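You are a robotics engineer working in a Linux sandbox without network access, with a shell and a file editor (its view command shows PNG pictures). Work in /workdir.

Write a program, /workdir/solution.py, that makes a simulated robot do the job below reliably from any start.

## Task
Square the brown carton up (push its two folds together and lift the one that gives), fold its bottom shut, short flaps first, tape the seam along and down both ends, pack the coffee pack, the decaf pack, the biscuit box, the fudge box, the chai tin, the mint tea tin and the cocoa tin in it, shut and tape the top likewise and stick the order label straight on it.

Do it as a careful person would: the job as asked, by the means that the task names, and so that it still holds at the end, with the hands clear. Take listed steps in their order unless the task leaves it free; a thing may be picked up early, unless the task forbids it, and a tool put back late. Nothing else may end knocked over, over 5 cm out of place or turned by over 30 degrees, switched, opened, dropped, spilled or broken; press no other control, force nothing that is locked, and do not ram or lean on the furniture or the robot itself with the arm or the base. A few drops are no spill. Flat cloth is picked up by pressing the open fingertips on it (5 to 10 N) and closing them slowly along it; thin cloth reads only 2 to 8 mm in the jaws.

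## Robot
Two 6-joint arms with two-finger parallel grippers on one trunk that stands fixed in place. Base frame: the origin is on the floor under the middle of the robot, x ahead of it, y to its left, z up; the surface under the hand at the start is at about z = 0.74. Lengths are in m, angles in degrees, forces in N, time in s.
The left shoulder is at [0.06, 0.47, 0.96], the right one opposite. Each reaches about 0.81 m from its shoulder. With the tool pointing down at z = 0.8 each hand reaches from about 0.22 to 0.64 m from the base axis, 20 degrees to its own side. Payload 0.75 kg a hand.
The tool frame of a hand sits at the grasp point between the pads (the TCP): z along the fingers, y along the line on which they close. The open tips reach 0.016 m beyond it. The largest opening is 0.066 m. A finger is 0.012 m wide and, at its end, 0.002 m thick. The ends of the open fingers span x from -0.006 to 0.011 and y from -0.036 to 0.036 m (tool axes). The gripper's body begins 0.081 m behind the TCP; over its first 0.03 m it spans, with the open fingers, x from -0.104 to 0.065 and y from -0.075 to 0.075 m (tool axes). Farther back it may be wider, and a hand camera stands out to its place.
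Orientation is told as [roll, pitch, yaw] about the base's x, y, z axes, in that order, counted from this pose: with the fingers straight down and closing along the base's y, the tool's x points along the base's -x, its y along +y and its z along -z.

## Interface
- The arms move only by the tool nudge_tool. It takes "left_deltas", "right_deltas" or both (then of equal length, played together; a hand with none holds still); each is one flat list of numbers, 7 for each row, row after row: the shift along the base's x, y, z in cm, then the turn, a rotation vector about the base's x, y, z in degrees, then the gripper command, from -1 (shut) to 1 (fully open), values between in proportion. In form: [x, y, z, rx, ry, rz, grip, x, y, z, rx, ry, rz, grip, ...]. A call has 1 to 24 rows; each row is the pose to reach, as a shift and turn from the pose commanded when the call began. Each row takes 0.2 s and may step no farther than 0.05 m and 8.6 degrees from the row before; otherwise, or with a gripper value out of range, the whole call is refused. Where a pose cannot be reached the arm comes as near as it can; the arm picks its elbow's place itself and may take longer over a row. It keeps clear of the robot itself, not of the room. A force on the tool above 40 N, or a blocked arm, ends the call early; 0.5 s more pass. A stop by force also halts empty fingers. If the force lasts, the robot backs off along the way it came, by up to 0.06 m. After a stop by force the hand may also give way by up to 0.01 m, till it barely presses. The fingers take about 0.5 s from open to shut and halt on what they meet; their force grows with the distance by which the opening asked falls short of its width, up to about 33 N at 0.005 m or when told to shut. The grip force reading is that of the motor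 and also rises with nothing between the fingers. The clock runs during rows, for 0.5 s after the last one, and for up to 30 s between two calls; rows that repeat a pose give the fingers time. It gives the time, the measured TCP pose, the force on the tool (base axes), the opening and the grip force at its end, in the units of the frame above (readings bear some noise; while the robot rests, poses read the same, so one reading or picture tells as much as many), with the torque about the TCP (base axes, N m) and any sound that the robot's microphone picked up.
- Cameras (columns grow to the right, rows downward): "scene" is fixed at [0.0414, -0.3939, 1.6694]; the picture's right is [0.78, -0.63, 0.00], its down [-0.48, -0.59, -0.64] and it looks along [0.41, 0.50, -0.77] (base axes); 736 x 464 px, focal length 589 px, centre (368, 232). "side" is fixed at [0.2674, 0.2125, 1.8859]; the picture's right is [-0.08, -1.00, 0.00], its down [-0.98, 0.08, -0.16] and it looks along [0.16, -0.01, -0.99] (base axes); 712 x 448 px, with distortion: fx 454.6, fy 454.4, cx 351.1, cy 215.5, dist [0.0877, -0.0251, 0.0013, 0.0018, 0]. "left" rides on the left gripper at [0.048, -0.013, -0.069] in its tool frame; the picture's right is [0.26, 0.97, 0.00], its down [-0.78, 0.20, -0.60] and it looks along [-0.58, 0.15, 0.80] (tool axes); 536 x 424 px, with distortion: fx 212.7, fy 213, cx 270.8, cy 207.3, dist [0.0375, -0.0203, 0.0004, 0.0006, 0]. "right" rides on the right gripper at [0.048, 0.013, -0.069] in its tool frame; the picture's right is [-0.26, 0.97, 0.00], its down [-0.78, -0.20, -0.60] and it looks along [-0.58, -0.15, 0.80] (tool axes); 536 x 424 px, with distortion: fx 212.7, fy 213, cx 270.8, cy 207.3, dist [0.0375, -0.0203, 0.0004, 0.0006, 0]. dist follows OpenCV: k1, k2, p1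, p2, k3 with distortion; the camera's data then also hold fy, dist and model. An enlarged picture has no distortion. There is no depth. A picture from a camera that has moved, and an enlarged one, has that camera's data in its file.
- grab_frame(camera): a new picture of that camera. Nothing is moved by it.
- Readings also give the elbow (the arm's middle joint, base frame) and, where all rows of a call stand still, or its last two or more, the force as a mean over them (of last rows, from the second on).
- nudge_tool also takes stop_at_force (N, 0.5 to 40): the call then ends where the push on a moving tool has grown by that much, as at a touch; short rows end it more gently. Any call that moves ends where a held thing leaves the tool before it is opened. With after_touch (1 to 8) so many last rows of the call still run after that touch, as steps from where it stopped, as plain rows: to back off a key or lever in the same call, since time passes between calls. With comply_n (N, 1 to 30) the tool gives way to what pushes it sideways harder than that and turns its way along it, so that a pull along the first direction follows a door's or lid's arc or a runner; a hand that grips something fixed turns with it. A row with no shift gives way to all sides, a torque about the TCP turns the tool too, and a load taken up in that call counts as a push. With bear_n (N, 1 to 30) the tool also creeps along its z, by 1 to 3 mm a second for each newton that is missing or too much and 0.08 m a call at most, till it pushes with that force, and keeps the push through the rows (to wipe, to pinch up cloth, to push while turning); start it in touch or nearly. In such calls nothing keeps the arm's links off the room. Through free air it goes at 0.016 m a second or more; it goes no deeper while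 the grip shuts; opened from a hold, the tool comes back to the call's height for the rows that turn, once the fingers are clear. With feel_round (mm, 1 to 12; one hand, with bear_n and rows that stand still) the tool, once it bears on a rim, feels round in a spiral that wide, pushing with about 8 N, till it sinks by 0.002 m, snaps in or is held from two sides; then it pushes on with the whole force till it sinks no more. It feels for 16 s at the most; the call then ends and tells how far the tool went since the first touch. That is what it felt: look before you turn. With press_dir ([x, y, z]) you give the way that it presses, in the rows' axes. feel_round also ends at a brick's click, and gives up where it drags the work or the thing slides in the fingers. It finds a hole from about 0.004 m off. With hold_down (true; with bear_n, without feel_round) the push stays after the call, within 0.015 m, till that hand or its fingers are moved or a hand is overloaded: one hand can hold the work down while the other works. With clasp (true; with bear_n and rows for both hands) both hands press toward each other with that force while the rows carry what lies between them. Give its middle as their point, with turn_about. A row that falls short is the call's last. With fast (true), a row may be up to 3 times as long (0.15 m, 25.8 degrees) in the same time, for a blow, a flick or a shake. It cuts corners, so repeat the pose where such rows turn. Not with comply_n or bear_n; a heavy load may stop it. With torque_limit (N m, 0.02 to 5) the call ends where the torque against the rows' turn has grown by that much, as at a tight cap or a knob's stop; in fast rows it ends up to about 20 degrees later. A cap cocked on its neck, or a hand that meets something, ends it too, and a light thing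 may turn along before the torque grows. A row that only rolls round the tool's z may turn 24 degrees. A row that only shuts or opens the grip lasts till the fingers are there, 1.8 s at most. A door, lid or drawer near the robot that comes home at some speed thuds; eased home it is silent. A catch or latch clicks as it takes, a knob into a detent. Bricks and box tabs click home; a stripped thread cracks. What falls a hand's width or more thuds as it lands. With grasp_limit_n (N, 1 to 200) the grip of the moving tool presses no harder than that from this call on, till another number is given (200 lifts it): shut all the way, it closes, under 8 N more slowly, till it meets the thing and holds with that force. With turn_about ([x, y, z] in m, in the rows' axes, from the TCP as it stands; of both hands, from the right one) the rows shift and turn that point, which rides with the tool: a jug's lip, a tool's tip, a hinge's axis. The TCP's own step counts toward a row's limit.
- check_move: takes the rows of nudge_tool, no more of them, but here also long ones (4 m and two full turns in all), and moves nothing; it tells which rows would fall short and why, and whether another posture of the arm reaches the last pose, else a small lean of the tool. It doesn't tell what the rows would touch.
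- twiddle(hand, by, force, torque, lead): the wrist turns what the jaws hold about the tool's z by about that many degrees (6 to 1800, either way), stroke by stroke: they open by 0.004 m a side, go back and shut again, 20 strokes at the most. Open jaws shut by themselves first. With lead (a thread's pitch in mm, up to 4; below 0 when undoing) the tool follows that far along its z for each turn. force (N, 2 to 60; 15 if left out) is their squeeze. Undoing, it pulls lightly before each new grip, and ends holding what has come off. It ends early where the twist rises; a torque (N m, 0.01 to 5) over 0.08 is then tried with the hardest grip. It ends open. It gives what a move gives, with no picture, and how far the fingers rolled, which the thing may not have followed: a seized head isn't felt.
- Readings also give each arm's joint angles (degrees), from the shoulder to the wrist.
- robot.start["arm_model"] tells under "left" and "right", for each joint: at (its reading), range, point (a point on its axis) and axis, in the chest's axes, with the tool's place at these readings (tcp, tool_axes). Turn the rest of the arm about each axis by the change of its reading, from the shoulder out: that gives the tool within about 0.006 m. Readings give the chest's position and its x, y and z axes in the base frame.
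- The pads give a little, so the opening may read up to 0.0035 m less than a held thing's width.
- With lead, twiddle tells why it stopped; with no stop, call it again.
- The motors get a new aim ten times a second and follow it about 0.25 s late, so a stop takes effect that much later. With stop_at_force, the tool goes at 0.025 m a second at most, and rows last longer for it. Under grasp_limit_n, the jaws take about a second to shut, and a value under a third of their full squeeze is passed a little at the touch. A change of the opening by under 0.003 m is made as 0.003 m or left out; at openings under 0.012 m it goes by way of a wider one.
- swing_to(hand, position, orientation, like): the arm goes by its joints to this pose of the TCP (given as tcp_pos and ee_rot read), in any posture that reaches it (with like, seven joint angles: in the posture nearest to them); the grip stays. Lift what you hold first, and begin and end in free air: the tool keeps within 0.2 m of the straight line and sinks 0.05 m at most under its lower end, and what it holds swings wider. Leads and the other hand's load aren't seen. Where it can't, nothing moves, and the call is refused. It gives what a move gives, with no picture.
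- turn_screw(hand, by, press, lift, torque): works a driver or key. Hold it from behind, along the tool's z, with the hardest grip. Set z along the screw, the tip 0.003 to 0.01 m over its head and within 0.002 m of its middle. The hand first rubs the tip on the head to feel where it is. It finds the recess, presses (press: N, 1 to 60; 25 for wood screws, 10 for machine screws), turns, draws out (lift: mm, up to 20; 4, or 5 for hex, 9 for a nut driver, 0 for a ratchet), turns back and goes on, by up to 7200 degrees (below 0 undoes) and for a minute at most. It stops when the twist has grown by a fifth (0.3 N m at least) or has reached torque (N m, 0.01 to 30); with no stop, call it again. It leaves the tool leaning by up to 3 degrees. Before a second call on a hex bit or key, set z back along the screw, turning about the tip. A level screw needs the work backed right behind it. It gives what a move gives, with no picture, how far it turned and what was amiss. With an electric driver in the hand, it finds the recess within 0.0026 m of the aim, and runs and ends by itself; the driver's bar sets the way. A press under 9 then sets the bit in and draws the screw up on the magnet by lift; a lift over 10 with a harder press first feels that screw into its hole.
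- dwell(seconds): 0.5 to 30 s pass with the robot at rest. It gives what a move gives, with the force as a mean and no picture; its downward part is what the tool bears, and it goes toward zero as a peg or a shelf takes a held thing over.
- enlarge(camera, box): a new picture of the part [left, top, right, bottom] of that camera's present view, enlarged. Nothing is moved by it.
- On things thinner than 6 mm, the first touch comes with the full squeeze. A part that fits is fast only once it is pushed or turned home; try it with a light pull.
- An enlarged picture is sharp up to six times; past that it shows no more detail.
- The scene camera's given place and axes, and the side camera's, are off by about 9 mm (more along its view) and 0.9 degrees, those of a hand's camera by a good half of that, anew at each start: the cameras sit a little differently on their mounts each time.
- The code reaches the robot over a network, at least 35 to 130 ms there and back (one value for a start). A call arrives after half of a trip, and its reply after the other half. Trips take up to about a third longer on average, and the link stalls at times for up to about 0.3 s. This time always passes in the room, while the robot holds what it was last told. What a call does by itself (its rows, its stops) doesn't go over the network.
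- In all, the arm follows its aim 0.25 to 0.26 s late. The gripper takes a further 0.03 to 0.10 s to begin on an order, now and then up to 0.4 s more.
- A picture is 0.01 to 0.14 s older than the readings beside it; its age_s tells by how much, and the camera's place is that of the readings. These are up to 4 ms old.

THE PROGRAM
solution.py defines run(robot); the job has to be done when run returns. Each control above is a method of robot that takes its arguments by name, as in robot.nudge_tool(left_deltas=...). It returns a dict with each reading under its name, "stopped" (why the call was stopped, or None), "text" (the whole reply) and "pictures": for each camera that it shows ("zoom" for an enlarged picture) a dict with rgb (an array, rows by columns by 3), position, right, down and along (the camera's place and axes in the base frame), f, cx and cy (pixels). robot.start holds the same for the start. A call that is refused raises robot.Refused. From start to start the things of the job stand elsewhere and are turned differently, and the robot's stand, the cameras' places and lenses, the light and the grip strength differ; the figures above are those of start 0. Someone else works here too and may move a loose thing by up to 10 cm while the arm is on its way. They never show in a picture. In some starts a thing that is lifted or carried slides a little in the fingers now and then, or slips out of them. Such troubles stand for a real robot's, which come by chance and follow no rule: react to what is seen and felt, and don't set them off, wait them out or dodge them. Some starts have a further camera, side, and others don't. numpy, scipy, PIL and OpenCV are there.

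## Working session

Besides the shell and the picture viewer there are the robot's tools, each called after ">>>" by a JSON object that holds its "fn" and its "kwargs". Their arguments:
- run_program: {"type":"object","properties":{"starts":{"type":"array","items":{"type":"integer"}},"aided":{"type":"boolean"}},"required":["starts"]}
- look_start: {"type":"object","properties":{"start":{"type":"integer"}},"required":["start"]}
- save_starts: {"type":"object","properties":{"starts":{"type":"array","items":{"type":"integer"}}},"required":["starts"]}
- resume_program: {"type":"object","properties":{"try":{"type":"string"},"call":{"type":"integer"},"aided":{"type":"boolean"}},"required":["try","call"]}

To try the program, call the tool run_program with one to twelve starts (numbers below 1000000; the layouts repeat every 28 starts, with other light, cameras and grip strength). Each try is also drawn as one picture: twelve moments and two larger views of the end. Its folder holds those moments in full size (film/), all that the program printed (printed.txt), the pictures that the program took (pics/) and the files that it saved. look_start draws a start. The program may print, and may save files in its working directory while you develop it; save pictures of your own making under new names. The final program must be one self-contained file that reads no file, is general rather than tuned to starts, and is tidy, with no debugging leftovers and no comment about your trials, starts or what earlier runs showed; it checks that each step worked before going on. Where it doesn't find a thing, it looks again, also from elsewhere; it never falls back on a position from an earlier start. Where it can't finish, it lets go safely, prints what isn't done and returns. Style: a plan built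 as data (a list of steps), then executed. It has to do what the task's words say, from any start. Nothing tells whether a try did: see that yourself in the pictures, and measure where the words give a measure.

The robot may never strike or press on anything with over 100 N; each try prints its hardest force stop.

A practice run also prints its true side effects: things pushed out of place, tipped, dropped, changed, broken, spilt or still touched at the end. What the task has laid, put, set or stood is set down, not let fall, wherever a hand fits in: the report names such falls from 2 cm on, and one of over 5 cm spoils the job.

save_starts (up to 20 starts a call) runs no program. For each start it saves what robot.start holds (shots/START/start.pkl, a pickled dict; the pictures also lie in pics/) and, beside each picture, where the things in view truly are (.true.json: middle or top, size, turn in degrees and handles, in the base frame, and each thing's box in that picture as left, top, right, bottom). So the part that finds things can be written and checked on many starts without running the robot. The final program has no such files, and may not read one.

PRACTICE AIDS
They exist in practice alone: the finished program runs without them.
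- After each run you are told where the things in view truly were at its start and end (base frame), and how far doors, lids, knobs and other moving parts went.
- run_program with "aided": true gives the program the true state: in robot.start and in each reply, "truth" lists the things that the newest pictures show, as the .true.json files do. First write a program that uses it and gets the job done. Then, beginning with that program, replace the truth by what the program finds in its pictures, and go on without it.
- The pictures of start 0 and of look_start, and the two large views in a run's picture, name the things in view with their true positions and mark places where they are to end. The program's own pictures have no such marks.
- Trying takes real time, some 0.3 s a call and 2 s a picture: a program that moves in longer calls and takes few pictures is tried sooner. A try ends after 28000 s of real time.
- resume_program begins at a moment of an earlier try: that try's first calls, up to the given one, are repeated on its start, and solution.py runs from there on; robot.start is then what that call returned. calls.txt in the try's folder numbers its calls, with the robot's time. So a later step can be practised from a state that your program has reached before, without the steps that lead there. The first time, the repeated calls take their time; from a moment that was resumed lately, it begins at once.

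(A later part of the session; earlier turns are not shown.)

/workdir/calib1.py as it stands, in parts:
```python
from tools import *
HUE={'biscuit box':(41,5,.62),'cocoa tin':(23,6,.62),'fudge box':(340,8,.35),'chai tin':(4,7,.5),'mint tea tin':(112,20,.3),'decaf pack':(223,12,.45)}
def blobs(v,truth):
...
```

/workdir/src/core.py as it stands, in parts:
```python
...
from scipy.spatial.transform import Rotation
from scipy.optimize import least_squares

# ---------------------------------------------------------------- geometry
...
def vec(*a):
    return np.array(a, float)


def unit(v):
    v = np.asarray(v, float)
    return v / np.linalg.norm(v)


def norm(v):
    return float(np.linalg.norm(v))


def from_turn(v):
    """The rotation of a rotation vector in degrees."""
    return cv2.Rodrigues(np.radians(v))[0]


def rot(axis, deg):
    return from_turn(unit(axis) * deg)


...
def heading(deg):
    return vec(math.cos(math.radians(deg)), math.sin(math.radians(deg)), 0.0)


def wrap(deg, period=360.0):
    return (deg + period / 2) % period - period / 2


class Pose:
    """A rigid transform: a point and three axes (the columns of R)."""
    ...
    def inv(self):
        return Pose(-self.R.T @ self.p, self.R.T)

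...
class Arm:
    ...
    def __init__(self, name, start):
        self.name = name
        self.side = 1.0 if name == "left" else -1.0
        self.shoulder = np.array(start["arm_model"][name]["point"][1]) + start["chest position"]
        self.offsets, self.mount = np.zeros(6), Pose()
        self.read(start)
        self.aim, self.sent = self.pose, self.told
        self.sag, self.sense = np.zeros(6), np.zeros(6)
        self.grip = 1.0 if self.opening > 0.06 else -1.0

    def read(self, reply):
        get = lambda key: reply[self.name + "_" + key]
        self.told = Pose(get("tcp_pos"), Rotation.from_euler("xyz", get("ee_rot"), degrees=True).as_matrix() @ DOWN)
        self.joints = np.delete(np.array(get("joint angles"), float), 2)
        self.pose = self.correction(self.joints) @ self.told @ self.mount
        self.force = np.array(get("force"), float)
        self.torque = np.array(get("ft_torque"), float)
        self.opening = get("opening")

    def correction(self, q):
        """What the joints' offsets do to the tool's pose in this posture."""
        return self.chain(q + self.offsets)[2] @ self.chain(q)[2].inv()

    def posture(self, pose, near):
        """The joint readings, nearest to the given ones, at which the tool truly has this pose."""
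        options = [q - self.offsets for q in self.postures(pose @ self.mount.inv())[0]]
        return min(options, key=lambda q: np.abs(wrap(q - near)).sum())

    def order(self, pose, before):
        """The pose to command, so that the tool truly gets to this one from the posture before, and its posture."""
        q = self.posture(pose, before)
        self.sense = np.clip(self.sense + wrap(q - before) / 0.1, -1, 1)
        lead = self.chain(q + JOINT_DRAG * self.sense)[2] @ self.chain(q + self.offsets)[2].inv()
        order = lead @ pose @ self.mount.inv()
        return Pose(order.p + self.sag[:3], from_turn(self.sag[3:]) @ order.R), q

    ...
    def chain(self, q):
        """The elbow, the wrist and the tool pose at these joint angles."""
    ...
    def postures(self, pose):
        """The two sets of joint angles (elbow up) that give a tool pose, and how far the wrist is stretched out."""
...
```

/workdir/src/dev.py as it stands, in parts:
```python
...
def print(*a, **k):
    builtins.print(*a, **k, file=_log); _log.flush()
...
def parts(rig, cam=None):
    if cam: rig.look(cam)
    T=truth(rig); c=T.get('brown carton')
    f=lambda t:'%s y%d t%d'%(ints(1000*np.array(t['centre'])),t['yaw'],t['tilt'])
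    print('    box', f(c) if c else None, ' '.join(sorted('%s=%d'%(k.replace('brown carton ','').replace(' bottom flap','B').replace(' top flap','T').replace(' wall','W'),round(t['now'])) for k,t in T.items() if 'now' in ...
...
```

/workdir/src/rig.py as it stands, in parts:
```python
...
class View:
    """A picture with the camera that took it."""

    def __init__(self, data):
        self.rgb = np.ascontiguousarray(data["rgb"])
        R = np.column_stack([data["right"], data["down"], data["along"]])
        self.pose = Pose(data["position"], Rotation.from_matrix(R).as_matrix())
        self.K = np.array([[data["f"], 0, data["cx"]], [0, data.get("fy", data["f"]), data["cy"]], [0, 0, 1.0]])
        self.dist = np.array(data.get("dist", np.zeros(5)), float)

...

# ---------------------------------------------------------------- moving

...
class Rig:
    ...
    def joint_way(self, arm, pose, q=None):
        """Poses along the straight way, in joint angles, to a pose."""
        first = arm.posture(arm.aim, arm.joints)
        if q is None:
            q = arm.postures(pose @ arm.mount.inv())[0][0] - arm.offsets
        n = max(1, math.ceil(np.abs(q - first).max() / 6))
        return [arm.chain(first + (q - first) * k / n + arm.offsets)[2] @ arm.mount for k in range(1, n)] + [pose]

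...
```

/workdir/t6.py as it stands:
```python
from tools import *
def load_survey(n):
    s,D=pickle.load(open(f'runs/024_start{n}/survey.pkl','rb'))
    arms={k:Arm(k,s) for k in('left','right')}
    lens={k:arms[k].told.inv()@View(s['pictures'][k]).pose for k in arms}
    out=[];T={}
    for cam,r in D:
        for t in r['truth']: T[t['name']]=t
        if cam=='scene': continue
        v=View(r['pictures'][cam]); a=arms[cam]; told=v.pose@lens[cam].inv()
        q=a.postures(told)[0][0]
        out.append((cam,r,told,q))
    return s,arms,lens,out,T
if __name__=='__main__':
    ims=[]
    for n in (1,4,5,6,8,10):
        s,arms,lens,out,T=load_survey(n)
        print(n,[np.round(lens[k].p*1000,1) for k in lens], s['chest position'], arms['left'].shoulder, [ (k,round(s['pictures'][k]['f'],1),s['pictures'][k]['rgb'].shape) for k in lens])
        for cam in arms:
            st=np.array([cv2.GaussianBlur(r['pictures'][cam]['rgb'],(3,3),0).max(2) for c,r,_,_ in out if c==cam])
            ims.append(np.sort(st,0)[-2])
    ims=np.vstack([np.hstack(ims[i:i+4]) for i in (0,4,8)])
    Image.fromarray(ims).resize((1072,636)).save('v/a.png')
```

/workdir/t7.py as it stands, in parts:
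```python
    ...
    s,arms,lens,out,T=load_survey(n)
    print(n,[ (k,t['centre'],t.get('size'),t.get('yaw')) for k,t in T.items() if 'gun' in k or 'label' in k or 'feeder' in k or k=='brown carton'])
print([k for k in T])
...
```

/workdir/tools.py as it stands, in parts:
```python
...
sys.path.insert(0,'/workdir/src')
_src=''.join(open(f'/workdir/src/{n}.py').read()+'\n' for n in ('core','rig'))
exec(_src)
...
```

View /workdir/v/a.png

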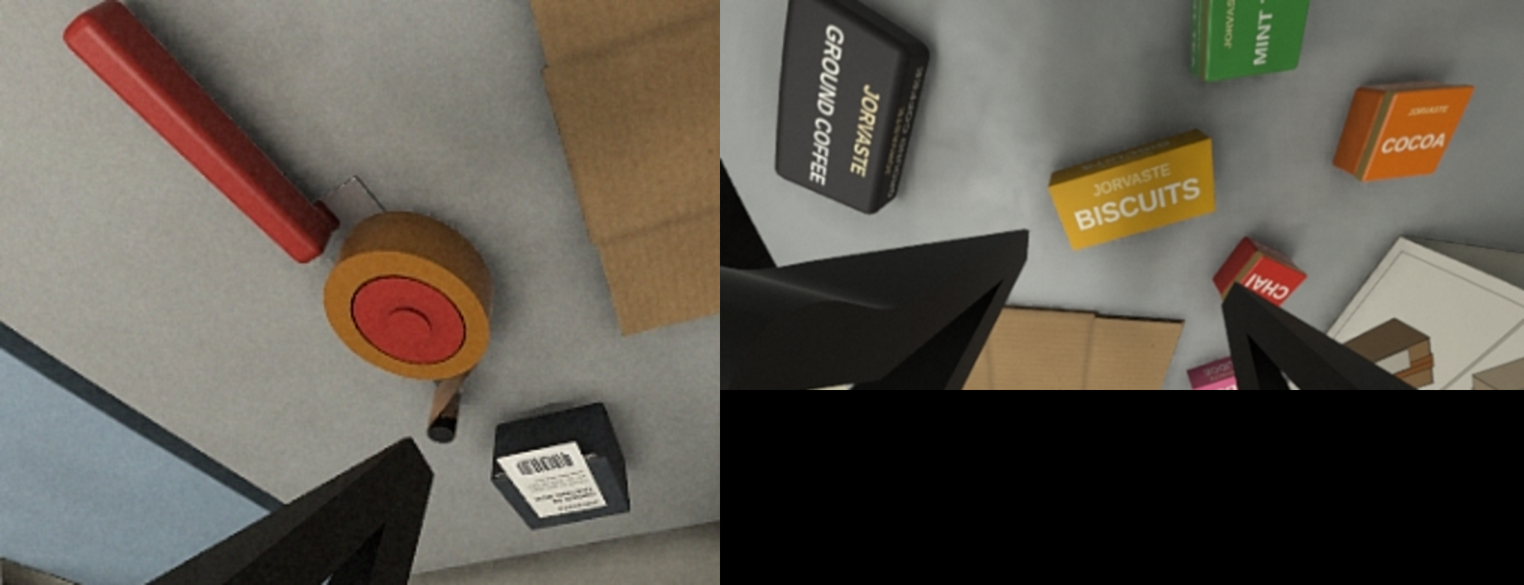

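```bash
cd /workdir && python3 - <<'E'
s=open('src/core.py').read()
s=s.replace("from scipy.optimize import least_squares\n","from scipy.spatial import ConvexHull\n")
s=s.replace("        self.offsets, self.mount = np.zeros(6), Pose()\n","        self.offsets, self.flex, self.lens = np.zeros(6), np.zeros(6), Pose()\n")
s=s.replace("self.pose = self.correction(self.joints) @ self.told @ self.mount","self.pose = self.correction(self.joints) @ self.told")
s=s.replace('''        return self.chain(q + self.offsets)[2] @ self.chain(q)[2].inv()
''','''        return self.chain(q + self.error(q))[2] @ self.chain(q)[2].inv()

    def error(self, q):
        """By how much each joint truly stands off its reading."""
        return self.offsets + self.flex * self.weight(q)

    def weight(self, q):
        """The torque that the arm's own weight puts on each joint."""
        elbow, wrist, tool = self.chain(q)
        pitch, along = rot(Z, -self.side * q[0]) @ Y, unit(wrist - elbow)
        axes = [-self.side * Z, pitch, pitch, -self.side * along, rot(along, -self.side * q[3]) @ pitch, -self.side * tool.R[:, 2]]
        joints = [self.shoulder, self.shoulder, elbow, wrist, wrist, wrist]
        links = [(0.9, 0.2 * self.shoulder + 0.8 * elbow, 1), (0.7, (elbow + wrist) / 2, 2), (0.8, tool @ vec(-0.012, 0, -0.11), 5)]
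        return vec(*[sum(9.8 * kg * (axis[1] * (at - joint)[0] - axis[0] * (at - joint)[1]) for kg, at, last in links if last >= k)
                     for k, (axis, joint) in enumerate(zip(axes, joints))])
''')
s=s.replace('''        options = [q - self.offsets for q in self.postures(pose @ self.mount.inv())[0]]
        return min(options, key=lambda q: np.abs(wrap(q - near)).sum())''','''        q = min(self.postures(pose)[0], key=lambda q: np.abs(wrap(q - near)).sum())
        return q - self.error(q - self.offsets)''')
s=s.replace('''self.chain(q + self.offsets)[2].inv()
        order = lead @ pose @ self.mount.inv()''','''self.chain(q + self.error(q))[2].inv()
        order = lead @ pose''')
open('src/core.py','w').write(s)
s=open('src/rig.py').read()
i=s.index('# ---------------------------------------------------------------- moving')
s=s[i:]
s=s.replace('''        first = arm.posture(arm.aim, arm.joints)
        if q is None:
            q = arm.postures(pose @ arm.mount.inv())[0][0] - arm.offsets
''','''        first = arm.posture(arm.aim, arm.joints) + arm.error(arm.joints)
        if q is None:
            q = arm.postures(pose)[0][0]
''').replace("arm.chain(first + (q - first) * k / n + arm.offsets)[2] @ arm.mount for","arm.chain(first + (q - first) * k / n)[2] for")
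open('src/rig.py','w').write(s)
E
cat > src/see.py <<'E'
# ---------------------------------------------------------------- pictures

TABLE = 0.74


class View:
    """A picture with the camera that took it."""

    def __init__(self, data, arm=None):
        self.rgb = np.ascontiguousarray(data["rgb"])
        R = np.column_stack([data["right"], data["down"], data["along"]])
        self.pose = self.told = Pose(data["position"], Rotation.from_matrix(R).as_matrix())
        self.K = np.array([[data["f"], 0, data["cx"]], [0, data.get("fy", data["f"]), data["cy"]], [0, 0, 1.0]])
        self.dist = np.array(data.get("dist", np.zeros(5)), float)
        self.size = np.array(self.rgb.shape[1::-1])
        self.clear = np.ones(self.rgb.shape[:2], bool)
        self.arm = arm
        if arm:
            self.joints, self.weight = arm.joints, arm.weight(arm.joints)
            self.in_chain = arm.chain(arm.joints)[2].inv() @ self.told
            self.place()

    def place(self):
        """Puts a hand camera where the arm's calibration says it was."""
        arm = self.arm
        self.pose = arm.chain(self.joints + arm.offsets + arm.flex * self.weight)[2] @ arm.lens @ self.in_chain

    def grey(self):
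        """Samples of the table's colour."""
        grid = np.array([[x, y, TABLE] for x in np.arange(0.3, 0.62, 0.01) for y in np.arange(-0.6, 0.6, 0.01)])
        rgb = self.at(self.rgb, self.project(grid[self.sees(grid)])).astype(float)
        return rgb[(rgb.min(1) > 0.75 * rgb.max(1)) & (rgb.max(1) > 45)]

    def balance(self, grey):
        """Scales the colours so that the table is 1 in each."""
        self.light = cv2.GaussianBlur((self.rgb / grey).astype(np.float32), (0, 0), 0.7)
        self.hsv = cv2.cvtColor(self.light, cv2.COLOR_RGB2HSV)

    def at(self, picture, pixels):
        px = np.clip(pixels.astype(int), 0, self.size - 1)
        return picture[px[:, 1], px[:, 0]]

    def sees(self, points, margin=2):
        c, px = self.pose.inv() @ points, self.project(points)
        ahead = c[:, 2] > 0.55 * np.hypot(c[:, 0], c[:, 1]) + 0.01
        return ahead & np.all((px > margin) & (px < self.size - margin), 1) & self.at(self.clear, px)

    def project(self, points):
        c = self.pose.inv() @ np.atleast_2d(points)
        depth = np.maximum(c[:, 2], 1e-3)
        x, y = c[:, 0] / depth, c[:, 1] / depth
        k1, k2, p1, p2, k3 = self.dist
        r2 = np.minimum(x * x + y * y, 3.0)
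        g = 1 + r2 * (k1 + r2 * (k2 + r2 * k3))
        u = x * g + 2 * p1 * x * y + p2 * (r2 + 2 * x * x)
        v = y * g + 2 * p2 * x * y + p1 * (r2 + 2 * y * y)
        return np.column_stack([u * self.K[0, 0] + self.K[0, 2], v * self.K[1, 1] + self.K[1, 2]])

    def sights(self, pixels):
        """The directions of pixels, in the camera's axes."""
        if not len(pixels):
            return np.zeros((0, 3))
        n = cv2.undistortPoints(np.asarray(pixels, float).reshape(-1, 1, 2), self.K, self.dist).reshape(-1, 2)
        return units(np.column_stack([n, np.ones(len(n))]))

    def on_level(self, pixels, z):
        d = self.sights(pixels) @ self.pose.R.T
        return self.pose.p + d * ((z - self.pose.p[2]) / np.minimum(d[:, 2], -1e-3))[:, None]


def units(v):
    return v / np.linalg.norm(v, axis=-1, keepdims=True)


class Colour:
    """A hue with the saturation and brightness (the table's is 1) that go with it."""

    def __init__(self, hue, spread, saturation, brightness=(0.15, 9.0), tint=None):
        self.hue, self.spread, self.saturation, self.brightness = hue, spread, saturation, brightness
        rgb = cv2.cvtColor(np.float32([[[hue, 1, 1]]]), cv2.COLOR_HSV2RGB)[0, 0]
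        self.tint = np.float32(unit(rgb - rgb.mean()) if tint is None else tint)

    def mask(self, view):
        h, s, v = cv2.split(view.hsv)
        return ((np.abs(wrap(h - self.hue)) <= self.spread) & (s >= self.saturation[0]) & (s <= self.saturation[1])
                & (v >= self.brightness[0]) & (v <= self.brightness[1]) & view.clear)

    def blobs(self, view, least=40):
        """The outlines (convex, in pixels) of the patches of this colour, and whether each is wholly in sight."""
        mask = cv2.morphologyEx(self.mask(view).astype(np.uint8), cv2.MORPH_OPEN, np.ones((2, 2)), anchor=(0, 0))
        mask = cv2.morphologyEx(np.roll(mask, (1, 1), (0, 1)), cv2.MORPH_CLOSE, np.ones((7, 7)))
        inner = cv2.erode(view.clear.astype(np.uint8), np.ones((5, 5)), borderType=cv2.BORDER_CONSTANT, borderValue=0)
        return [(cv2.convexHull(c)[:, 0] + 0.5, bool(view.at(inner, c[:, 0]).all()))
                for c in cv2.findContours(mask, cv2.RETR_EXTERNAL, cv2.CHAIN_APPROX_NONE)[0] if cv2.contourArea(c) >= least]


CARD = Colour(32, 11, (0.24, 0.66))
TAPE = Colour(31, 10, (0.62, 1))
RED = Colour(3, 11, (0.5, 1))
BLACK = Colour(0, 180, (0, 0.4), (0, 0.55), tint=-np.ones(3) / 6)
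WHITE = Colour(0, 180, (0, 0.25), (1.15, 9), tint=np.ones(3) / 6)

# ---------------------------------------------------------------- shapes


def block(size, at=(0, 0, 0), rounded=0.0):
    """The corners of a block that stands on the point given."""
    signs = np.array([[a, b, c] for a in (-1, 1) for b in (-1, 1) for c in (-1, 1)])
    cuts = 0.586 * rounded * (1 - np.eye(3)) if rounded else np.zeros((1, 3))
    return np.vstack([signs * (np.array(size) / 2 - cut) for cut in cuts]) + at + Z * size[2] / 2


def drum(radius, height, at):
    return np.array([heading(a) * radius + Z * z for a in range(0, 360, 15) for z in (0, height)]) + at


def edges_of(points):
    """The edges of a convex body: for each, its two ends and the normals of its two faces."""
    hull = ConvexHull(points)
    normal = hull.equations[:, :3]
    return np.array([[*points[np.delete(corners, k)], normal[i], normal[j]]
                     for i, corners in enumerate(hull.simplices) for k, j in enumerate(hull.neighbors[i])
                     if i < j and normal[i] @ normal[j] < 0.999])


def border(a, b, face, outward):
    """The free edge of a thin sheet."""
    return [a, b, face, unit(0.05 * outward - face)]


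class Thing:
    """A rigid thing of coloured parts, [(colour, edges), ...], with its pose."""

    def __init__(self, name, parts, size=None):
        self.name, self.parts, self.size, self.pose = name, parts, size, None
        self.points = np.unique(parts[0][1][:, :2].reshape(-1, 3), axis=0)

    def stand(self, x, y, yaw):
        self.pose = Pose(vec(x, y, TABLE), rot(Z, yaw))

    @property
    def yaw(self):
        return math.degrees(math.atan2(self.pose.R[1, 0], self.pose.R[0, 0]))


def good(name, size, colour, rounded=0.0):
    return Thing(name, [(colour, edges_of(block(size, rounded=rounded)))], vec(*size))


def goods():
    return [good("coffee pack", (0.095, 0.048, 0.034), BLACK, 0.005),
            good("decaf pack", (0.095, 0.048, 0.034), Colour(223, 14, (0.42, 1)), 0.005),
            good("biscuit box", (0.1, 0.045, 0.03), Colour(43, 7, (0.62, 1))),
            good("fudge box", (0.075, 0.045, 0.028), Colour(338, 12, (0.3, 0.8))),
            good("chai tin", (0.048, 0.048, 0.036), RED),
            good("mint tea tin", (0.048, 0.048, 0.036), Colour(115, 25, (0.3, 1))),
            good("cocoa tin", (0.048, 0.048, 0.036), Colour(23, 7, (0.62, 1)))]


def flat_carton():
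    """The flat carton about its middle: the flaps' edges lie along y, the folds along x."""
    edges = [border(vec(0.137 * s, -0.202, 0.0138), vec(0.137 * s, 0.032, 0.0138), Z, s * X) for s in (-1, 1)]
    for y, low, high in ((-0.205, 0.006, 0.0138), (0.205, 0.0005, 0.008)):
        out = Y * np.sign(y)
        edges += [[vec(-0.125, y, z), vec(0.125, y, z), face, out] for z, face in ((low, -Z), (high, Z))]
    return Thing("flat carton", [(CARD, np.array(edges))])


def tape_gun():
    """The gun lying on its side, about the middle of its outline: x runs from the handle to the roller."""
    return Thing("tape gun", [(TAPE, edges_of(drum(0.054, 0.048, (0.036, 0.0085, 0.005)))),
                              (RED, edges_of(block((0.1305, 0.022, 0.03), (-0.08825, -0.017, 0.014), 0.005)))])


# ---------------------------------------------------------------- fitting


def solve(misses, x, sigma, rounds=6, soft=1.0):
    """Makes the misses small, paying little heed to those well over `soft`; x keeps within about sigma of its start."""
    start, x = x, np.array(x, float)
    for _ in range(rounds):
        r = misses(x)
        J = np.column_stack([(misses(x + 1e-3 * step) - r) / 1e-3 for step in np.diag(sigma)])
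        weight = 1 / (1 + (r / soft) ** 2) / soft ** 2
        step = np.linalg.solve(J.T @ (J * weight[:, None]) + np.eye(len(x)), -J.T @ (weight * r) - (x - start) / sigma)
        x += step * sigma
        if np.abs(step).max() < 0.003:
            break
    return x, misses(x)


def trace(view, thing, reach):
    """Finds a thing's outline within so many pixels of where it should be: rows of (sight, edge's start, edge's end)."""
    found = [np.zeros((0, 3, 3))]
    eye = thing.pose.inv() @ view.pose.p
    for colour, edges in thing.parts:
        a, b, one, other = edges.transpose(1, 0, 2)
        rim = np.sum(one * (eye - a), 1) * np.sum(other * (eye - a), 1) < 0
        a, b, out = a[rim], b[rim], (one + other)[rim]
        across = units(np.cross(a - eye, b - eye))
        flip = (np.sum(across * out, 1) < 0)[:, None]
        a, b, across = np.where(flip, b, a), np.where(flip, a, b), np.where(flip, -across, across)
        length = view.K[0, 0] * np.linalg.norm(units(a - eye) - units(b - eye), axis=1)
        count = np.where(length < 3, 0, np.ceil(np.sqrt(length / 2))).astype(int)
        if not count.sum():
            continue
        which = np.repeat(np.arange(len(a)), count)
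        points = a[which] + (b - a)[which] * np.concatenate([(np.arange(n) + 1) / (n + 1) for n in count])[:, None]
        px = view.project(thing.pose @ points)
        normal = units(view.project(thing.pose @ (points + 1e-4 * across[which])) - px + 1e-9)
        steps = np.arange(-reach - 3, reach + 3.1, 0.5)
        line = np.float32(px[:, None] + steps[:, None] * normal[:, None] - 0.5)
        tint = cv2.remap(view.light, line[..., 0], line[..., 1], cv2.INTER_LINEAR) @ colour.tint
        fall = np.minimum(tint[:, 3:-9], tint[:, 1:-11] + 0.05) - np.maximum(tint[:, 9:-3], tint[:, 12:])
        best, rows = 6 + np.argmax(fall * (1 - 0.2 * np.abs(steps[6:-6]) / reach), 1), np.arange(len(px))
        near = tint[rows[:, None], best[:, None] + np.arange(-4, 5)]
        slope = np.maximum(-np.diff(near, axis=1), 0) ** 2 + 1e-12
        px = px + normal * (steps[best] + slope @ np.arange(-1.75, 1.8, 0.5) / slope.sum(1))[:, None]
        own = colour.mask(view)
        ok = (view.sees(thing.pose @ points, 5) & (fall[rows, best - 6] > 0.045) & view.at(view.clear, px + 3 * normal)
              & (view.at(own, px - 1.5 * normal) | view.at(own, px - 2.5 * normal)))
        if colour is not BLACK:
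            ok &= view.at(view.hsv[..., 2], px + 3 * normal) > 0.25
        found.append(np.stack([view.sights(px[ok]), a[which][ok], b[which][ok]], 1))
    return np.concatenate(found)


def off_edge(view, thing, traced):
    """By how many pixels traced points lie outside the thing's edges."""
    eye = thing.pose.inv() @ view.pose
    across = units(np.cross(traced[:, 1] - eye.p, traced[:, 2] - eye.p))
    return view.K[0, 0] * np.sum(across * (traced[:, 0] @ eye.R.T), 1)


COMPASS = np.array([heading(a)[:2] for a in range(0, 360, 15)]).T


def off_blob(view, thing, outline):
    """By how many pixels a blob reaches beyond the thing's first part, all round."""
    return (outline @ COMPASS).max(0) + 0.5 - (view.project(thing.pose @ thing.points) @ COMPASS).max(0)


def stand_on_blob(view, thing, outline):
    """Stands a thing where it best fills a blob; gives the mean miss as a share of the blob's size."""
    middle = thing.points.mean(0)
    at = view.on_level([(outline.min(0) + outline.max(0)) / 2], TABLE + middle[2])[0]

    def misses(x):
        thing.stand(*x)
        return off_blob(view, thing, outline)

    starts = [vec(*(at - rot(Z, yaw) @ middle)[:2], yaw) for yaw in range(-90, 90, 15)]
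    first = min(starts, key=lambda x: np.abs(misses(x)).sum())
    return np.abs(solve(misses, first, vec(0.05, 0.05, 45), soft=2.0)[1]).mean() / math.sqrt(cv2.contourArea(np.float32(outline)))
E
cat > t8.py <<'E'
from t6 import *
def views_of(n):
    s,arms,lens,out,T=load_survey(n); V=[]
    for cam,r,told,q in out:
        arms[cam].joints=q; V.append(View(r['pictures'][cam],arms[cam]))
    for a in arms.values():
        own=[v for v in V if v.arm is a]
        grey=np.median(np.vstack([v.grey() for v in own]),0)
        st=np.sort([v.rgb.max(2) for v in own],0)[-2]
        clear=cv2.dilate((cv2.GaussianBlur(st,(3,3),0)<0.55*grey.mean()).astype('uint8'),np.ones((3,3)))==0
        for v in own: v.balance(grey); v.clear=clear
    return s,arms,V,T
if __name__=='__main__':
  for n in (1,4,5,6,8,10):
    s,arms,V,T=views_of(n); print('start',n,[np.round(np.median(np.vstack([v.grey() for v in V if v.arm is a]),0)) for a in arms.values()],[round(float(np.median(v.grey()))) for v in V if len(v.grey())])
    for g in goods():
        c=np.array(T[g.name]['centre']); L=[]
        for k,v in enumerate(V):
            for o,whole in g.parts[0][0].blobs(v):
                if not whole: continue
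                p=v.on_level([o.mean(0)],0.757)[0]
                if not(0.15<p[0]<0.85 and -0.4<p[1]<0.85): continue
                m=stand_on_blob(v,g,o); d=norm(g.pose.p[:2]-c[:2])
                if m<0.12: L.append('%d:%d/%d'%(k,100*m,100*d))
        print('  ',g.name[:6],*L)
E
sed -i "s/('core','rig')/('core','see','rig')/" tools.py; time python3 t8.py
```

```text
start 1 [array([153., 153., 149.]), array([151., 152., 145.])] [160, 150, 147, 127, 144, 143, 168, 167, 158, 155, 168, 162, 150, 146, 147, 150]
   coffee
   decaf  0:0/0 14:1/1
   biscui 1:9/1 2:3/1 4:5/1
   fudge  2:3/2 4:5/2 14:2/1
   chai t 2:7/1 3:7/65 4:6/1 5:7/64 7:5/64 9:7/65 10:5/2 11:6/67 12:8/2 14:7/1
   mint t 14:5/1
   cocoa  0:4/1 3:7/57 4:8/1 5:6/57 6:9/1 7:10/58 10:8/1 15:9/1
start 4 [array([130., 131., 124.]), array([115., 113., 105.])] [132, 102, 127, 117, 117, 106, 150, 113, 137, 116, 129, 124, 125, 103, 125, 116]
   coffee 0:6/1 9:2/1
   decaf  1:0/0 2:3/2 3:7/26 5:4/14 12:5/1 13:3/2 14:2/2 15:2/1
   biscui 2:6/1 3:8/15 5:3/9 8:3/1 10:1/2 12:9/1 13:1/1 14:3/3 15:3/1
   fudge  2:4/0 3:5/9 5:2/6 7:3/4 9:1/0 10:1/4 11:2/1 12:9/5 15:3/1
   chai t 1:3/1 2:10/1 3:4/16 4:1/2 5:3/10 7:3/8 9:3/1 10:4/3 13:2/1 15:8/1
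   mint t 1:3/0 2:7/1 4:4/1 10:3/1 12:9/1 15:6/1
   cocoa  1:5/0 2:10/1 3:9/22 4:3/2 5:11/12 6:6/55 7:2/12 8:3/1 10:4/2 13:4/2
start 5 [array([119., 114., 104.]), array([132., 128., 119.])] [109, 121, 109, 116, 103, 129, 118, 121, 124, 135, 121, 140, 123, 125, 104, 128]
   coffee 0:4/1 3:4/2 4:2/2 5:6/3 13:2/1
   decaf  4:2/6
   biscui 0:4/1 13:6/0 14:2/2
   fudge  0:3/1 1:2/0 2:2/2 3:6/0 4:0/2 5:7/2 10:0/1 12:0/1 14:1/1
   chai t 0:10/1 2:11/74 3:6/71 5:6/73 9:5/76 11:5/75
   mint t 1:6/0 2:7/2 4:3/1 6:3/2 7:9/1 8:5/2 10:4/3 12:3/2 13:8/0 15:10/0
   cocoa  1:8/0 5:8/75 5:10/78 8:11/76 12:2/2 13:10/0 14:7/2
start 6 [array([119., 120., 116.]), array([112., 111., 105.])] [113, 113, 132, 99, 109, 107, 122, 112, 123, 112, 129, 123, 107, 108, 109, 114]
   coffee 0:1/2 2:1/2 3:6/8 4:2/2 5:3/5 10:0/2 12:1/2 13:1/0 15:1/2
   decaf  2:1/2 3:10/10 4:7/4 5:8/6 14:1/3
   biscui 1:0/2 2:2/2 4:3/3 5:10/2 8:1/1 10:0/3 12:3/2 13:1/1
   fudge  1:2/2 2:1/3 3:8/5 4:2/3 5:5/2 6:1/2 7:7/5 8:1/2 10:1/4 12:2/2 13:1/2 15:2/4
   chai t 1:1/5 4:10/4 13:4/3 14:6/4
   mint t 1:2/2 2:6/2 13:6/0 14:5/2
   cocoa  4:8/2 12:10/67 12:9/1 13:7/0 14:11/2
start 8 [array([134., 130., 123.]), array([123., 119., 112.])] [116, 114, 130, 110, 123, 111, 142, 125, 143, 129, 150, 132, 124, 108, 109, 117]
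   coffee 3:6/22 5:5/16 14:2/1
   decaf  0:2/0 3:2/15 5:1/10 13:4/5 14:2/1
   biscui 2:5/0 3:3/18 5:5/13 13:2/5 14:5/1
   fudge  2:2/1 5:6/14 14:2/1
   chai t 0:6/0 3:7/78 5:7/80 9:9/82 11:5/80 13:11/11 14:7/0
   mint t 1:3/0 2:8/1 3:4/9 4:7/1 5:6/7 6:4/1 7:1/7 10:7/0 12:6/2 13:2/1 15:7/1
   cocoa  0:6/1 1:1/1 2:9/0 4:10/0 5:10/59 5:3/63 5:11/62 10:7/0 12:6/1 14:6/1
start 10 [array([134., 135., 133.]), array([133., 128., 123.])] [131, 121, 146, 131, 127, 120, 164, 125, 132, 134, 137, 129, 122, 106, 122, 132]
   coffee 4:4/1
   decaf  2:5/2 12:1/0 14:2/1
   biscui 1:5/4 2:7/1 4:11/3 8:8/2 10:10/2 12:4/1 13:6/7
   fudge  1:10/13 4:9/4 13:11/16 14:6/1
   chai t 0:10/0 2:6/82 9:11/75 13:10/23 14:7/1
   mint t 14:10/2
   cocoa  5:4/85 7:5/84 14:10/1
real	0m6.469s
user	0m6.074s
sys	0m0.514s
```

```bash
cd /workdir && cat > t9.py <<'E'
from t8 import *
ims=[]
for n,ks in ((1,(0,4,12,14)),(10,(2,4,8,14)),(5,(2,8,12,14))):
    s,arms,V,T=views_of(n)
    for k in ks:
        v=V[k]; im=np.clip(v.rgb*1.2,0,255).astype('uint8').copy()
        for g,c in zip(goods(),[(255,255,255),(0,255,255),(255,0,0),(0,255,0),(0,255,255),(255,0,255),(0,0,255)]):
            for o,w in g.parts[0][0].blobs(v): cv2.polylines(im,[np.int32(o)],True,c,1)
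        ims.append(im[:300])
Image.fromarray(np.vstack([np.hstack(ims[i:i+4]) for i in (0,4,8)])).resize((1715,720),Image.LANCZOS).save('v/a.png')
E
python3 t9.py
```

```text
(no output)
```

View /workdir/v/a.png

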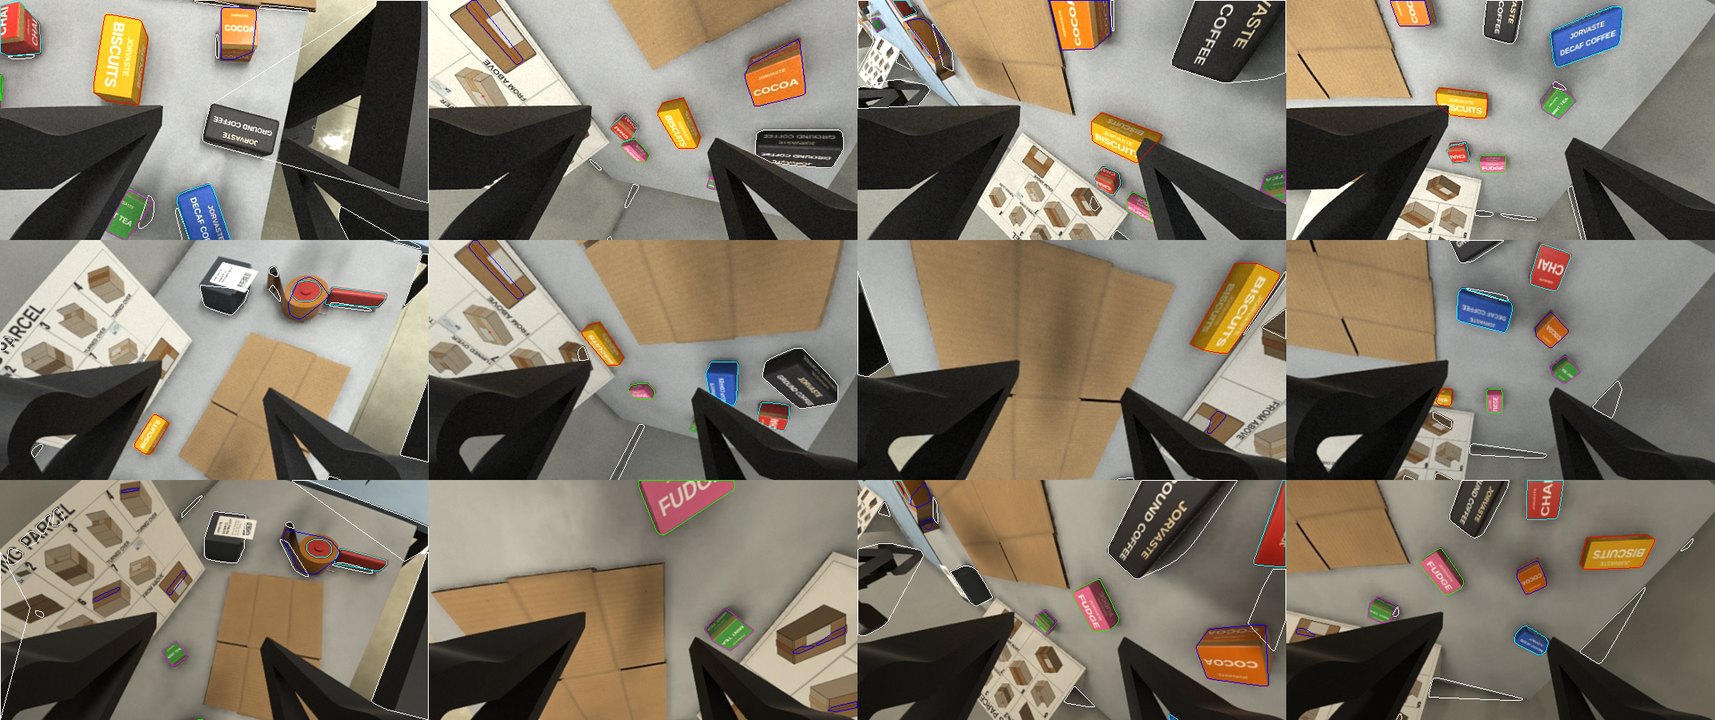

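```bash
cd /workdir && cat > t10.py <<'E'
from t8 import *
def true_things(T):
    G=goods()
    for g in G: g.stand(*T[g.name]['centre'][:2],T[g.name]['yaw'])
    c=flat_carton(); t=T['brown carton']; yaw=t['yaw']+90; c.stand(*(np.array(t['centre'])-0.085*heading(yaw+90))[:2],yaw)
    u=tape_gun(); t=T['red tape gun']; u.stand(*t['centre'][:2],t['yaw'])
    return G[1:]+[c,u],G[0]
def setarm(a,x):
    a.offsets=x[:6]; a.lens=Pose(x[6:9],from_turn(x[9:12])); a.flex=x[12:18]
def sig(flex): return np.r_[np.full(6,3.),np.full(3,.004),np.full(3,.5),np.array([0,.3,.3,1,1,1])*flex+1e-6]
def calibrate(arms,V,things,flex,free,x0=None,blobs=True):
    A=list(arms.values())
    x=np.zeros(36) if x0 is None else x0
    P0=np.array([[*t.pose.p[:2],t.yaw] for t in things]).ravel()
    def put(x):
        for k,a in enumerate(A): setarm(a,x[18*k:18*k+18])
        for v in V: v.place()
        if len(x)>36:
            for t,p in zip(things,x[36:].reshape(-1,3)): t.stand(*p)
    S=np.r_[sig(flex),sig(flex)]
    put(x)
    if blobs:
        B=[]
        for v in V:
            for t in things[:6]:
                if not v.sees(t.pose.p[None],-40)[0] and False: continue
                c=v.project(t.pose.p+Z*0.017)[0]
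                for o,w in t.parts[0][0].blobs(v):
                    a=cv2.contourArea(np.float32(o))/max(1,cv2.contourArea(cv2.convexHull(np.float32(v.project(t.pose@t.points)))))
                    if w and norm(o.mean(0)-c)<50 and 0.6<a<1.5: B.append((v,t,o))
        def m(x): put(x); return np.concatenate([off_blob(*b)[::3] for b in B])
        for soft in (8,2): x,r=solve_from(m,x,np.zeros(36),S,soft=soft,rounds=4)
    if free: x=np.r_[x,P0]; S=np.r_[S,np.tile([.02,.02,5],len(things))]
    c=np.r_[np.zeros(36),P0][:len(x)]
    for reach,soft in ((8,3),(4,1.2),(3,0.6)):
        put(x); E=[(v,t,trace(v,t,reach)) for v in V for t in things]; E=[e for e in E if len(e[2])>=3]
        def m(x): put(x); return np.concatenate([off_edge(*e) for e in E])
        x,r=solve_from(m,x,c,S,soft=soft,rounds=3)
    return x,r,E
def solve_from(misses,x,start,sigma,rounds=6,soft=1.):
    x=x.copy()
    for _ in range(rounds):
        r=misses(x); J=np.column_stack([(misses(x+1e-3*s)-r)/1e-3 for s in np.diag(sigma)])
        w=1/(1+(r/soft)**2)/soft**2/4
        x+=sigma*np.linalg.solve(J.T@(J*w[:,None])+np.eye(len(x)),-J.T@(w*r)-(x-start)/sigma)
    return x,misses(x)
if __name__=='__main__':
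  for n in (1,4,5,6,8,10):
    s,arms,V,T=views_of(n)
    for flex in (0,1):
        things,_=true_things(T)
        x,r,E=calibrate(arms,V,things,flex,False)
        print(n,flex,len(r),'med %.2f p80 %.2f'%(np.median(abs(r)),np.percentile(abs(r),80)))
        for k in (0,1): y=x[18*k:]; print('    ',np.round(y[:6],1),np.round(y[6:9]*1000,1),np.round(y[9:12],1),np.round(y[13:18],2) if flex else '')
    print('    bias',{t.name[:5]:round(float(np.median(np.concatenate([off_edge(*e) for e in E if e[1] is t]+[[0]]))),2) for t in things})
E
time python3 t10.py
```

```text
1 0 1505 med 0.43 p80 1.01
     [ 0.3 -0.  -0.  -0.5  0.1 -2.2] [-7.5 -1.6  2.1] [ 0.1 -0.3  0.1] 
     [-1.9  0.1 -0.1  4.6  0.1 -1.8] [  4.7   2.5 -10.6] [ 0.1 -0.4 -0.1] 
1 1 1505 med 0.39 p80 1.01
     [ 0.3  0.3 -0.3 -0.5  0.2 -2.2] [-7.2 -1.8  1.7] [ 0.  -0.3  0.1] [-0.03  0.04 -0.04 -0.24  0.2 ]
     [-1.8  0.1 -0.3  4.5  0.  -1.8] [  4.9   2.4 -10.7] [ 0.1 -0.4 -0. ] [ 0.    0.09 -0.17 -0.11 -0.89]
    bias {'decaf': -0.45, 'biscu': -0.32, 'fudge': -0.11, 'chai ': -0.57, 'mint ': -0.4, 'cocoa': -0.62, 'flat ': -0.49, 'tape ': -0.04}
4 0 1746 med 0.47 p80 1.16
     [-1.1 -0.4  0.1  2.6  1.2 -5.4] [ 2.8 -2.5 -5. ] [ 0.1 -0.1  0.2] 
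     [ 1.  -0.2  0.2 -2.5 -0.9  2.2] [3. 7. 3.] [ 0.1 -0.   0.1] 
4 1 1751 med 0.41 p80 1.17
     [-1.1 -0.7  0.3  2.6  1.1 -5.4] [ 2.6 -2.4 -4.6] [ 0.1 -0.1  0.2] [ 0.03 -0.03 -0.06  0.29 -0.68]
     [ 1.  -0.4  0.7 -2.4 -0.8  2.2] [2.8 7.4 3.1] [ 0.2 -0.   0.1] [ 0.02 -0.12  0.27  0.05  0.59]
    bias {'decaf': -0.3, 'biscu': -0.16, 'fudge': -0.14, 'chai ': -0.6, 'mint ': -0.93, 'cocoa': -0.57, 'flat ': -0.68, 'tape ': 0.04}
5 0 1501 med 0.45 p80 1.11
     [ 0.1  0.1 -0.4  0.4  0.6  3.2] [ 8.6  0.4 -2.1] [-0.4  0.7 -0.1] 
     [ 0.1 -0.1 -0.3 -0.4  0.4  1. ] [ 7.7  0.6 -7.3] [ 0.2 -0.5  0. ] 
5 1 1491 med 0.40 p80 0.98
     [ 0.1 -0.1 -0.5  0.4  0.6  3.3] [ 8.5  0.6 -1.5] [-0.3  0.7 -0.1] [-0.01  0.04  0.39  0.11 -0.05]
     [ 0.1  0.4  0.6 -0.2  0.7  1. ] [ 7.   0.5 -8.1] [ 0.2 -0.6  0. ] [-0.04 -0.38  0.61  0.74 -0.21]
    bias {'decaf': -0.24, 'biscu': -0.23, 'fudge': -0.22, 'chai ': -0.46, 'mint ': -0.71, 'cocoa': -0.56, 'flat ': -0.53, 'tape ': -0.05}
6 0 1536 med 0.63 p80 1.44
     [-0.2  0.5 -1.2 -0.9  3.8  1.4] [-1.2  3.6  1.9] [-0.2 -0.5 -0. ] 
     [-1.   0.4 -0.7  1.3  2.2 -0. ] [-1.8 -2.2  5.6] [ 0.1  0.3 -0. ] 
6 1 1542 med 0.48 p80 1.18
     [-0.2  2.  -1.5 -0.8  4.2  1.4] [-0.3  3.7  1.5] [-0.2 -0.7 -0. ] [-0.14 -0.16 -0.04  0.51 -0.5 ]
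     [-0.9  1.3 -1.4  1.2  2.2 -0. ] [-1.7 -1.3  3.2] [ 0.2  0.4 -0. ] [-0.07  0.12 -0.63 -0.58  0.13]
    bias {'decaf': -0.43, 'biscu': -0.24, 'fudge': -0.07, 'chai ': -0.64, 'mint ': -0.76, 'cocoa': -0.73, 'flat ': -0.48, 'tape ': -0.07}
8 0 1432 med 0.49 p80 1.14
     [ 0.6  0.3 -0.6 -1.7  1.4  0.7] [ 1.5 -2.5 -4.1] [-0.3  0.1 -0. ] 
     [ 0.5  0.2 -0.  -2.   0.   1. ] [-5.7  2.   1.8] [0.4 0.2 0. ] 
8 1 1427 med 0.45 p80 1.10
     [ 0.6  0.5 -0.8 -1.7  1.4  0.7] [ 1.5 -2.2 -4. ] [-0.3  0.1 -0. ] [-0.04  0.07 -0.02  0.03  0.21]
     [ 0.5  0.  -0.1 -2.1 -0.2  0.9] [-5.6  2.   1.8] [0.4 0.3 0. ] [ 0.02  0.07 -0.73 -0.45  0.47]
    bias {'decaf': -0.61, 'biscu': -0.25, 'fudge': -0.14, 'chai ': -0.48, 'mint ': -0.64, 'cocoa': -0.97, 'flat ': -0.36, 'tape ': -0.07}
10 0 1430 med 0.73 p80 1.51
     [ 0.7  0.  -0.1 -2.6  0.1 -0.7] [ 3.4 -1.7 -6.1] [-0.3 -0.2  0. ] 
     [ 2.   1.  -1.6 -6.8  2.9  0.1] [-7.6  2.9  8.4] [-0.1  0.3  0. ] 
10 1 1423 med 0.64 p80 1.41
     [ 0.7  0.3  0.2 -2.6  0.2 -0.8] [ 4.  -0.9 -5.8] [-0.2 -0.3  0. ] [-0.02 -0.16 -0.21  0.43  0.23]
     [ 2.   0.7 -1.  -7.   2.6 -0.2] [-7.5  2.2  9.1] [-0.2  0.4 -0. ] [ 0.   -0.08 -0.88  0.46  1.1 ]
    bias {'decaf': -0.55, 'biscu': -0.24, 'fudge': -0.16, 'chai ': -0.72, 'mint ': -0.87, 'cocoa': -1.01, 'flat ': -0.32, 'tape ': -0.3}
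real	0m40.141s
user	0m51.227s
sys	0m0.287s
```

```bash
cd /workdir && cat > t11.py <<'E'
from t10 import *
def draw(v,t,tr,scale=6,half=38,c=None):
    if c is None: c=v.project(t.pose@t.points.mean(0))[0]
    M=np.array([[scale,0,-(c[0]-half)*scale+scale/2-0.5],[0,scale,-(c[1]-half)*scale+scale/2-0.5]])
    im=cv2.warpAffine(np.clip(v.rgb*1.35,0,255).astype('uint8'),M,(2*half*scale,2*half*scale),flags=cv2.INTER_CUBIC)
    f=lambda p:tuple(int(x) for x in np.round((p-(c-half))*scale-0.5))
    for e in tr:
        a,b=v.project(t.pose@e[1:]); cv2.line(im,f(a),f(b),(255,255,255),1)
        cv2.circle(im,f(v.project(v.pose@e[0])[0]),2,(0,0,0),-1)
    return im
if __name__=='__main__':
    s,arms,V,T=views_of(4); things,_=true_things(T)
    x,r,E=calibrate(arms,V,things,0,False)
    ims=[]
    for t in things[:1]+things[3:6]:
        es=sorted([e for e in E if e[1] is t],key=lambda e:-len(e[2]))[:2]
        ims+=[draw(*e,scale=4,half=50) for e in es]
    Image.fromarray(np.vstack([np.hstack(ims[i:i+4]) for i in (0,4)])).save('v/a.png')
    for k,v in enumerate(V):
        print(k,' '.join('%s:%d,%.1f,%.1f'%(t.name[:4],len(tr),np.median(off_edge(v,t,tr)),np.std(off_edge(v,t,tr))) for w,t,tr in E if w is v))
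E
python3 t11.py
```

```text
0 deca:29,-1.0,1.0 bisc:17,-0.3,0.5 mint:17,-0.6,0.8 coco:15,-1.3,0.7
1 deca:20,-0.2,0.7 bisc:19,-0.3,0.2 fudg:8,-0.9,0.3 chai:21,-0.9,0.5 mint:14,-0.7,0.7 coco:19,-0.9,0.3
2 deca:22,-0.4,0.8 bisc:20,-0.1,0.1 fudg:18,-0.0,0.4 chai:18,-0.3,0.5 mint:20,-1.1,0.5 coco:20,-0.5,0.4 flat:22,-1.0,0.9 tape:25,0.0,0.8
3 deca:14,0.1,0.7 bisc:18,-0.1,0.3 fudg:20,-0.1,0.4 chai:14,-0.2,0.5 mint:6,-0.0,0.5 coco:4,-0.4,0.2 flat:29,-0.4,0.7
4 deca:17,-0.2,0.8 bisc:27,-0.2,0.1 chai:15,-1.2,0.8 mint:18,-0.8,0.8 coco:19,-0.8,1.0
5 deca:14,-0.4,0.4 bisc:18,-0.2,0.2 fudg:18,-0.2,0.4 chai:14,-0.5,0.7 mint:6,-0.1,0.2 coco:9,-0.5,0.2 flat:29,-0.8,0.8 tape:14,-0.3,0.3
6 deca:5,-0.1,0.3 bisc:21,-0.2,0.4 fudg:22,-0.1,0.3 chai:15,-1.5,0.8 coco:15,-0.3,0.8 flat:23,-1.2,0.9 tape:22,0.1,0.6
7 fudg:21,-0.1,0.2 chai:16,-0.2,0.4 coco:10,-0.4,0.3 flat:14,-0.1,1.3 tape:14,2.0,1.2
8 bisc:25,-0.1,1.0 fudg:13,-0.4,0.3 chai:12,-1.9,0.8 mint:9,0.1,0.6 coco:22,-1.1,1.0 flat:21,-2.1,1.2 tape:14,1.4,1.3
9 bisc:17,-0.1,0.2 fudg:22,-0.3,0.6 chai:17,-0.4,0.2 flat:27,-0.1,0.7 tape:8,-0.2,0.9
10 deca:3,0.0,0.2 bisc:26,-0.2,0.3 fudg:18,-0.0,0.5 chai:15,-1.2,0.9 mint:21,-1.0,0.6 coco:13,-1.4,1.0 flat:18,-1.3,0.7 tape:19,0.8,1.2
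11 fudg:18,-0.2,0.3 chai:4,-0.4,0.1 flat:16,-0.5,0.8 tape:53,-0.1,0.5
12 deca:35,-0.2,0.4 bisc:26,-0.4,0.4 fudg:18,-0.1,0.1 chai:14,-0.9,0.9 mint:20,-0.9,0.7 coco:14,-0.7,0.6 flat:12,-1.1,0.8 tape:3,0.6,0.5
13 deca:20,-0.9,1.0 bisc:26,-0.1,0.1 chai:22,-0.7,0.7 mint:13,-1.0,0.7 coco:15,-0.6,0.5 flat:7,-1.0,1.1
14 deca:24,-1.1,1.1 bisc:22,-0.2,0.5 fudg:13,-0.1,0.1 chai:9,-0.7,0.5 mint:14,-1.0,0.8 coco:4,-0.9,0.6 flat:5,-0.7,0.7
15 deca:21,-0.4,0.3 bisc:24,-0.5,1.0 fudg:22,-0.1,0.5 chai:17,-0.6,0.6 mint:18,-0.6,0.6 flat:12,-0.4,1.0
```

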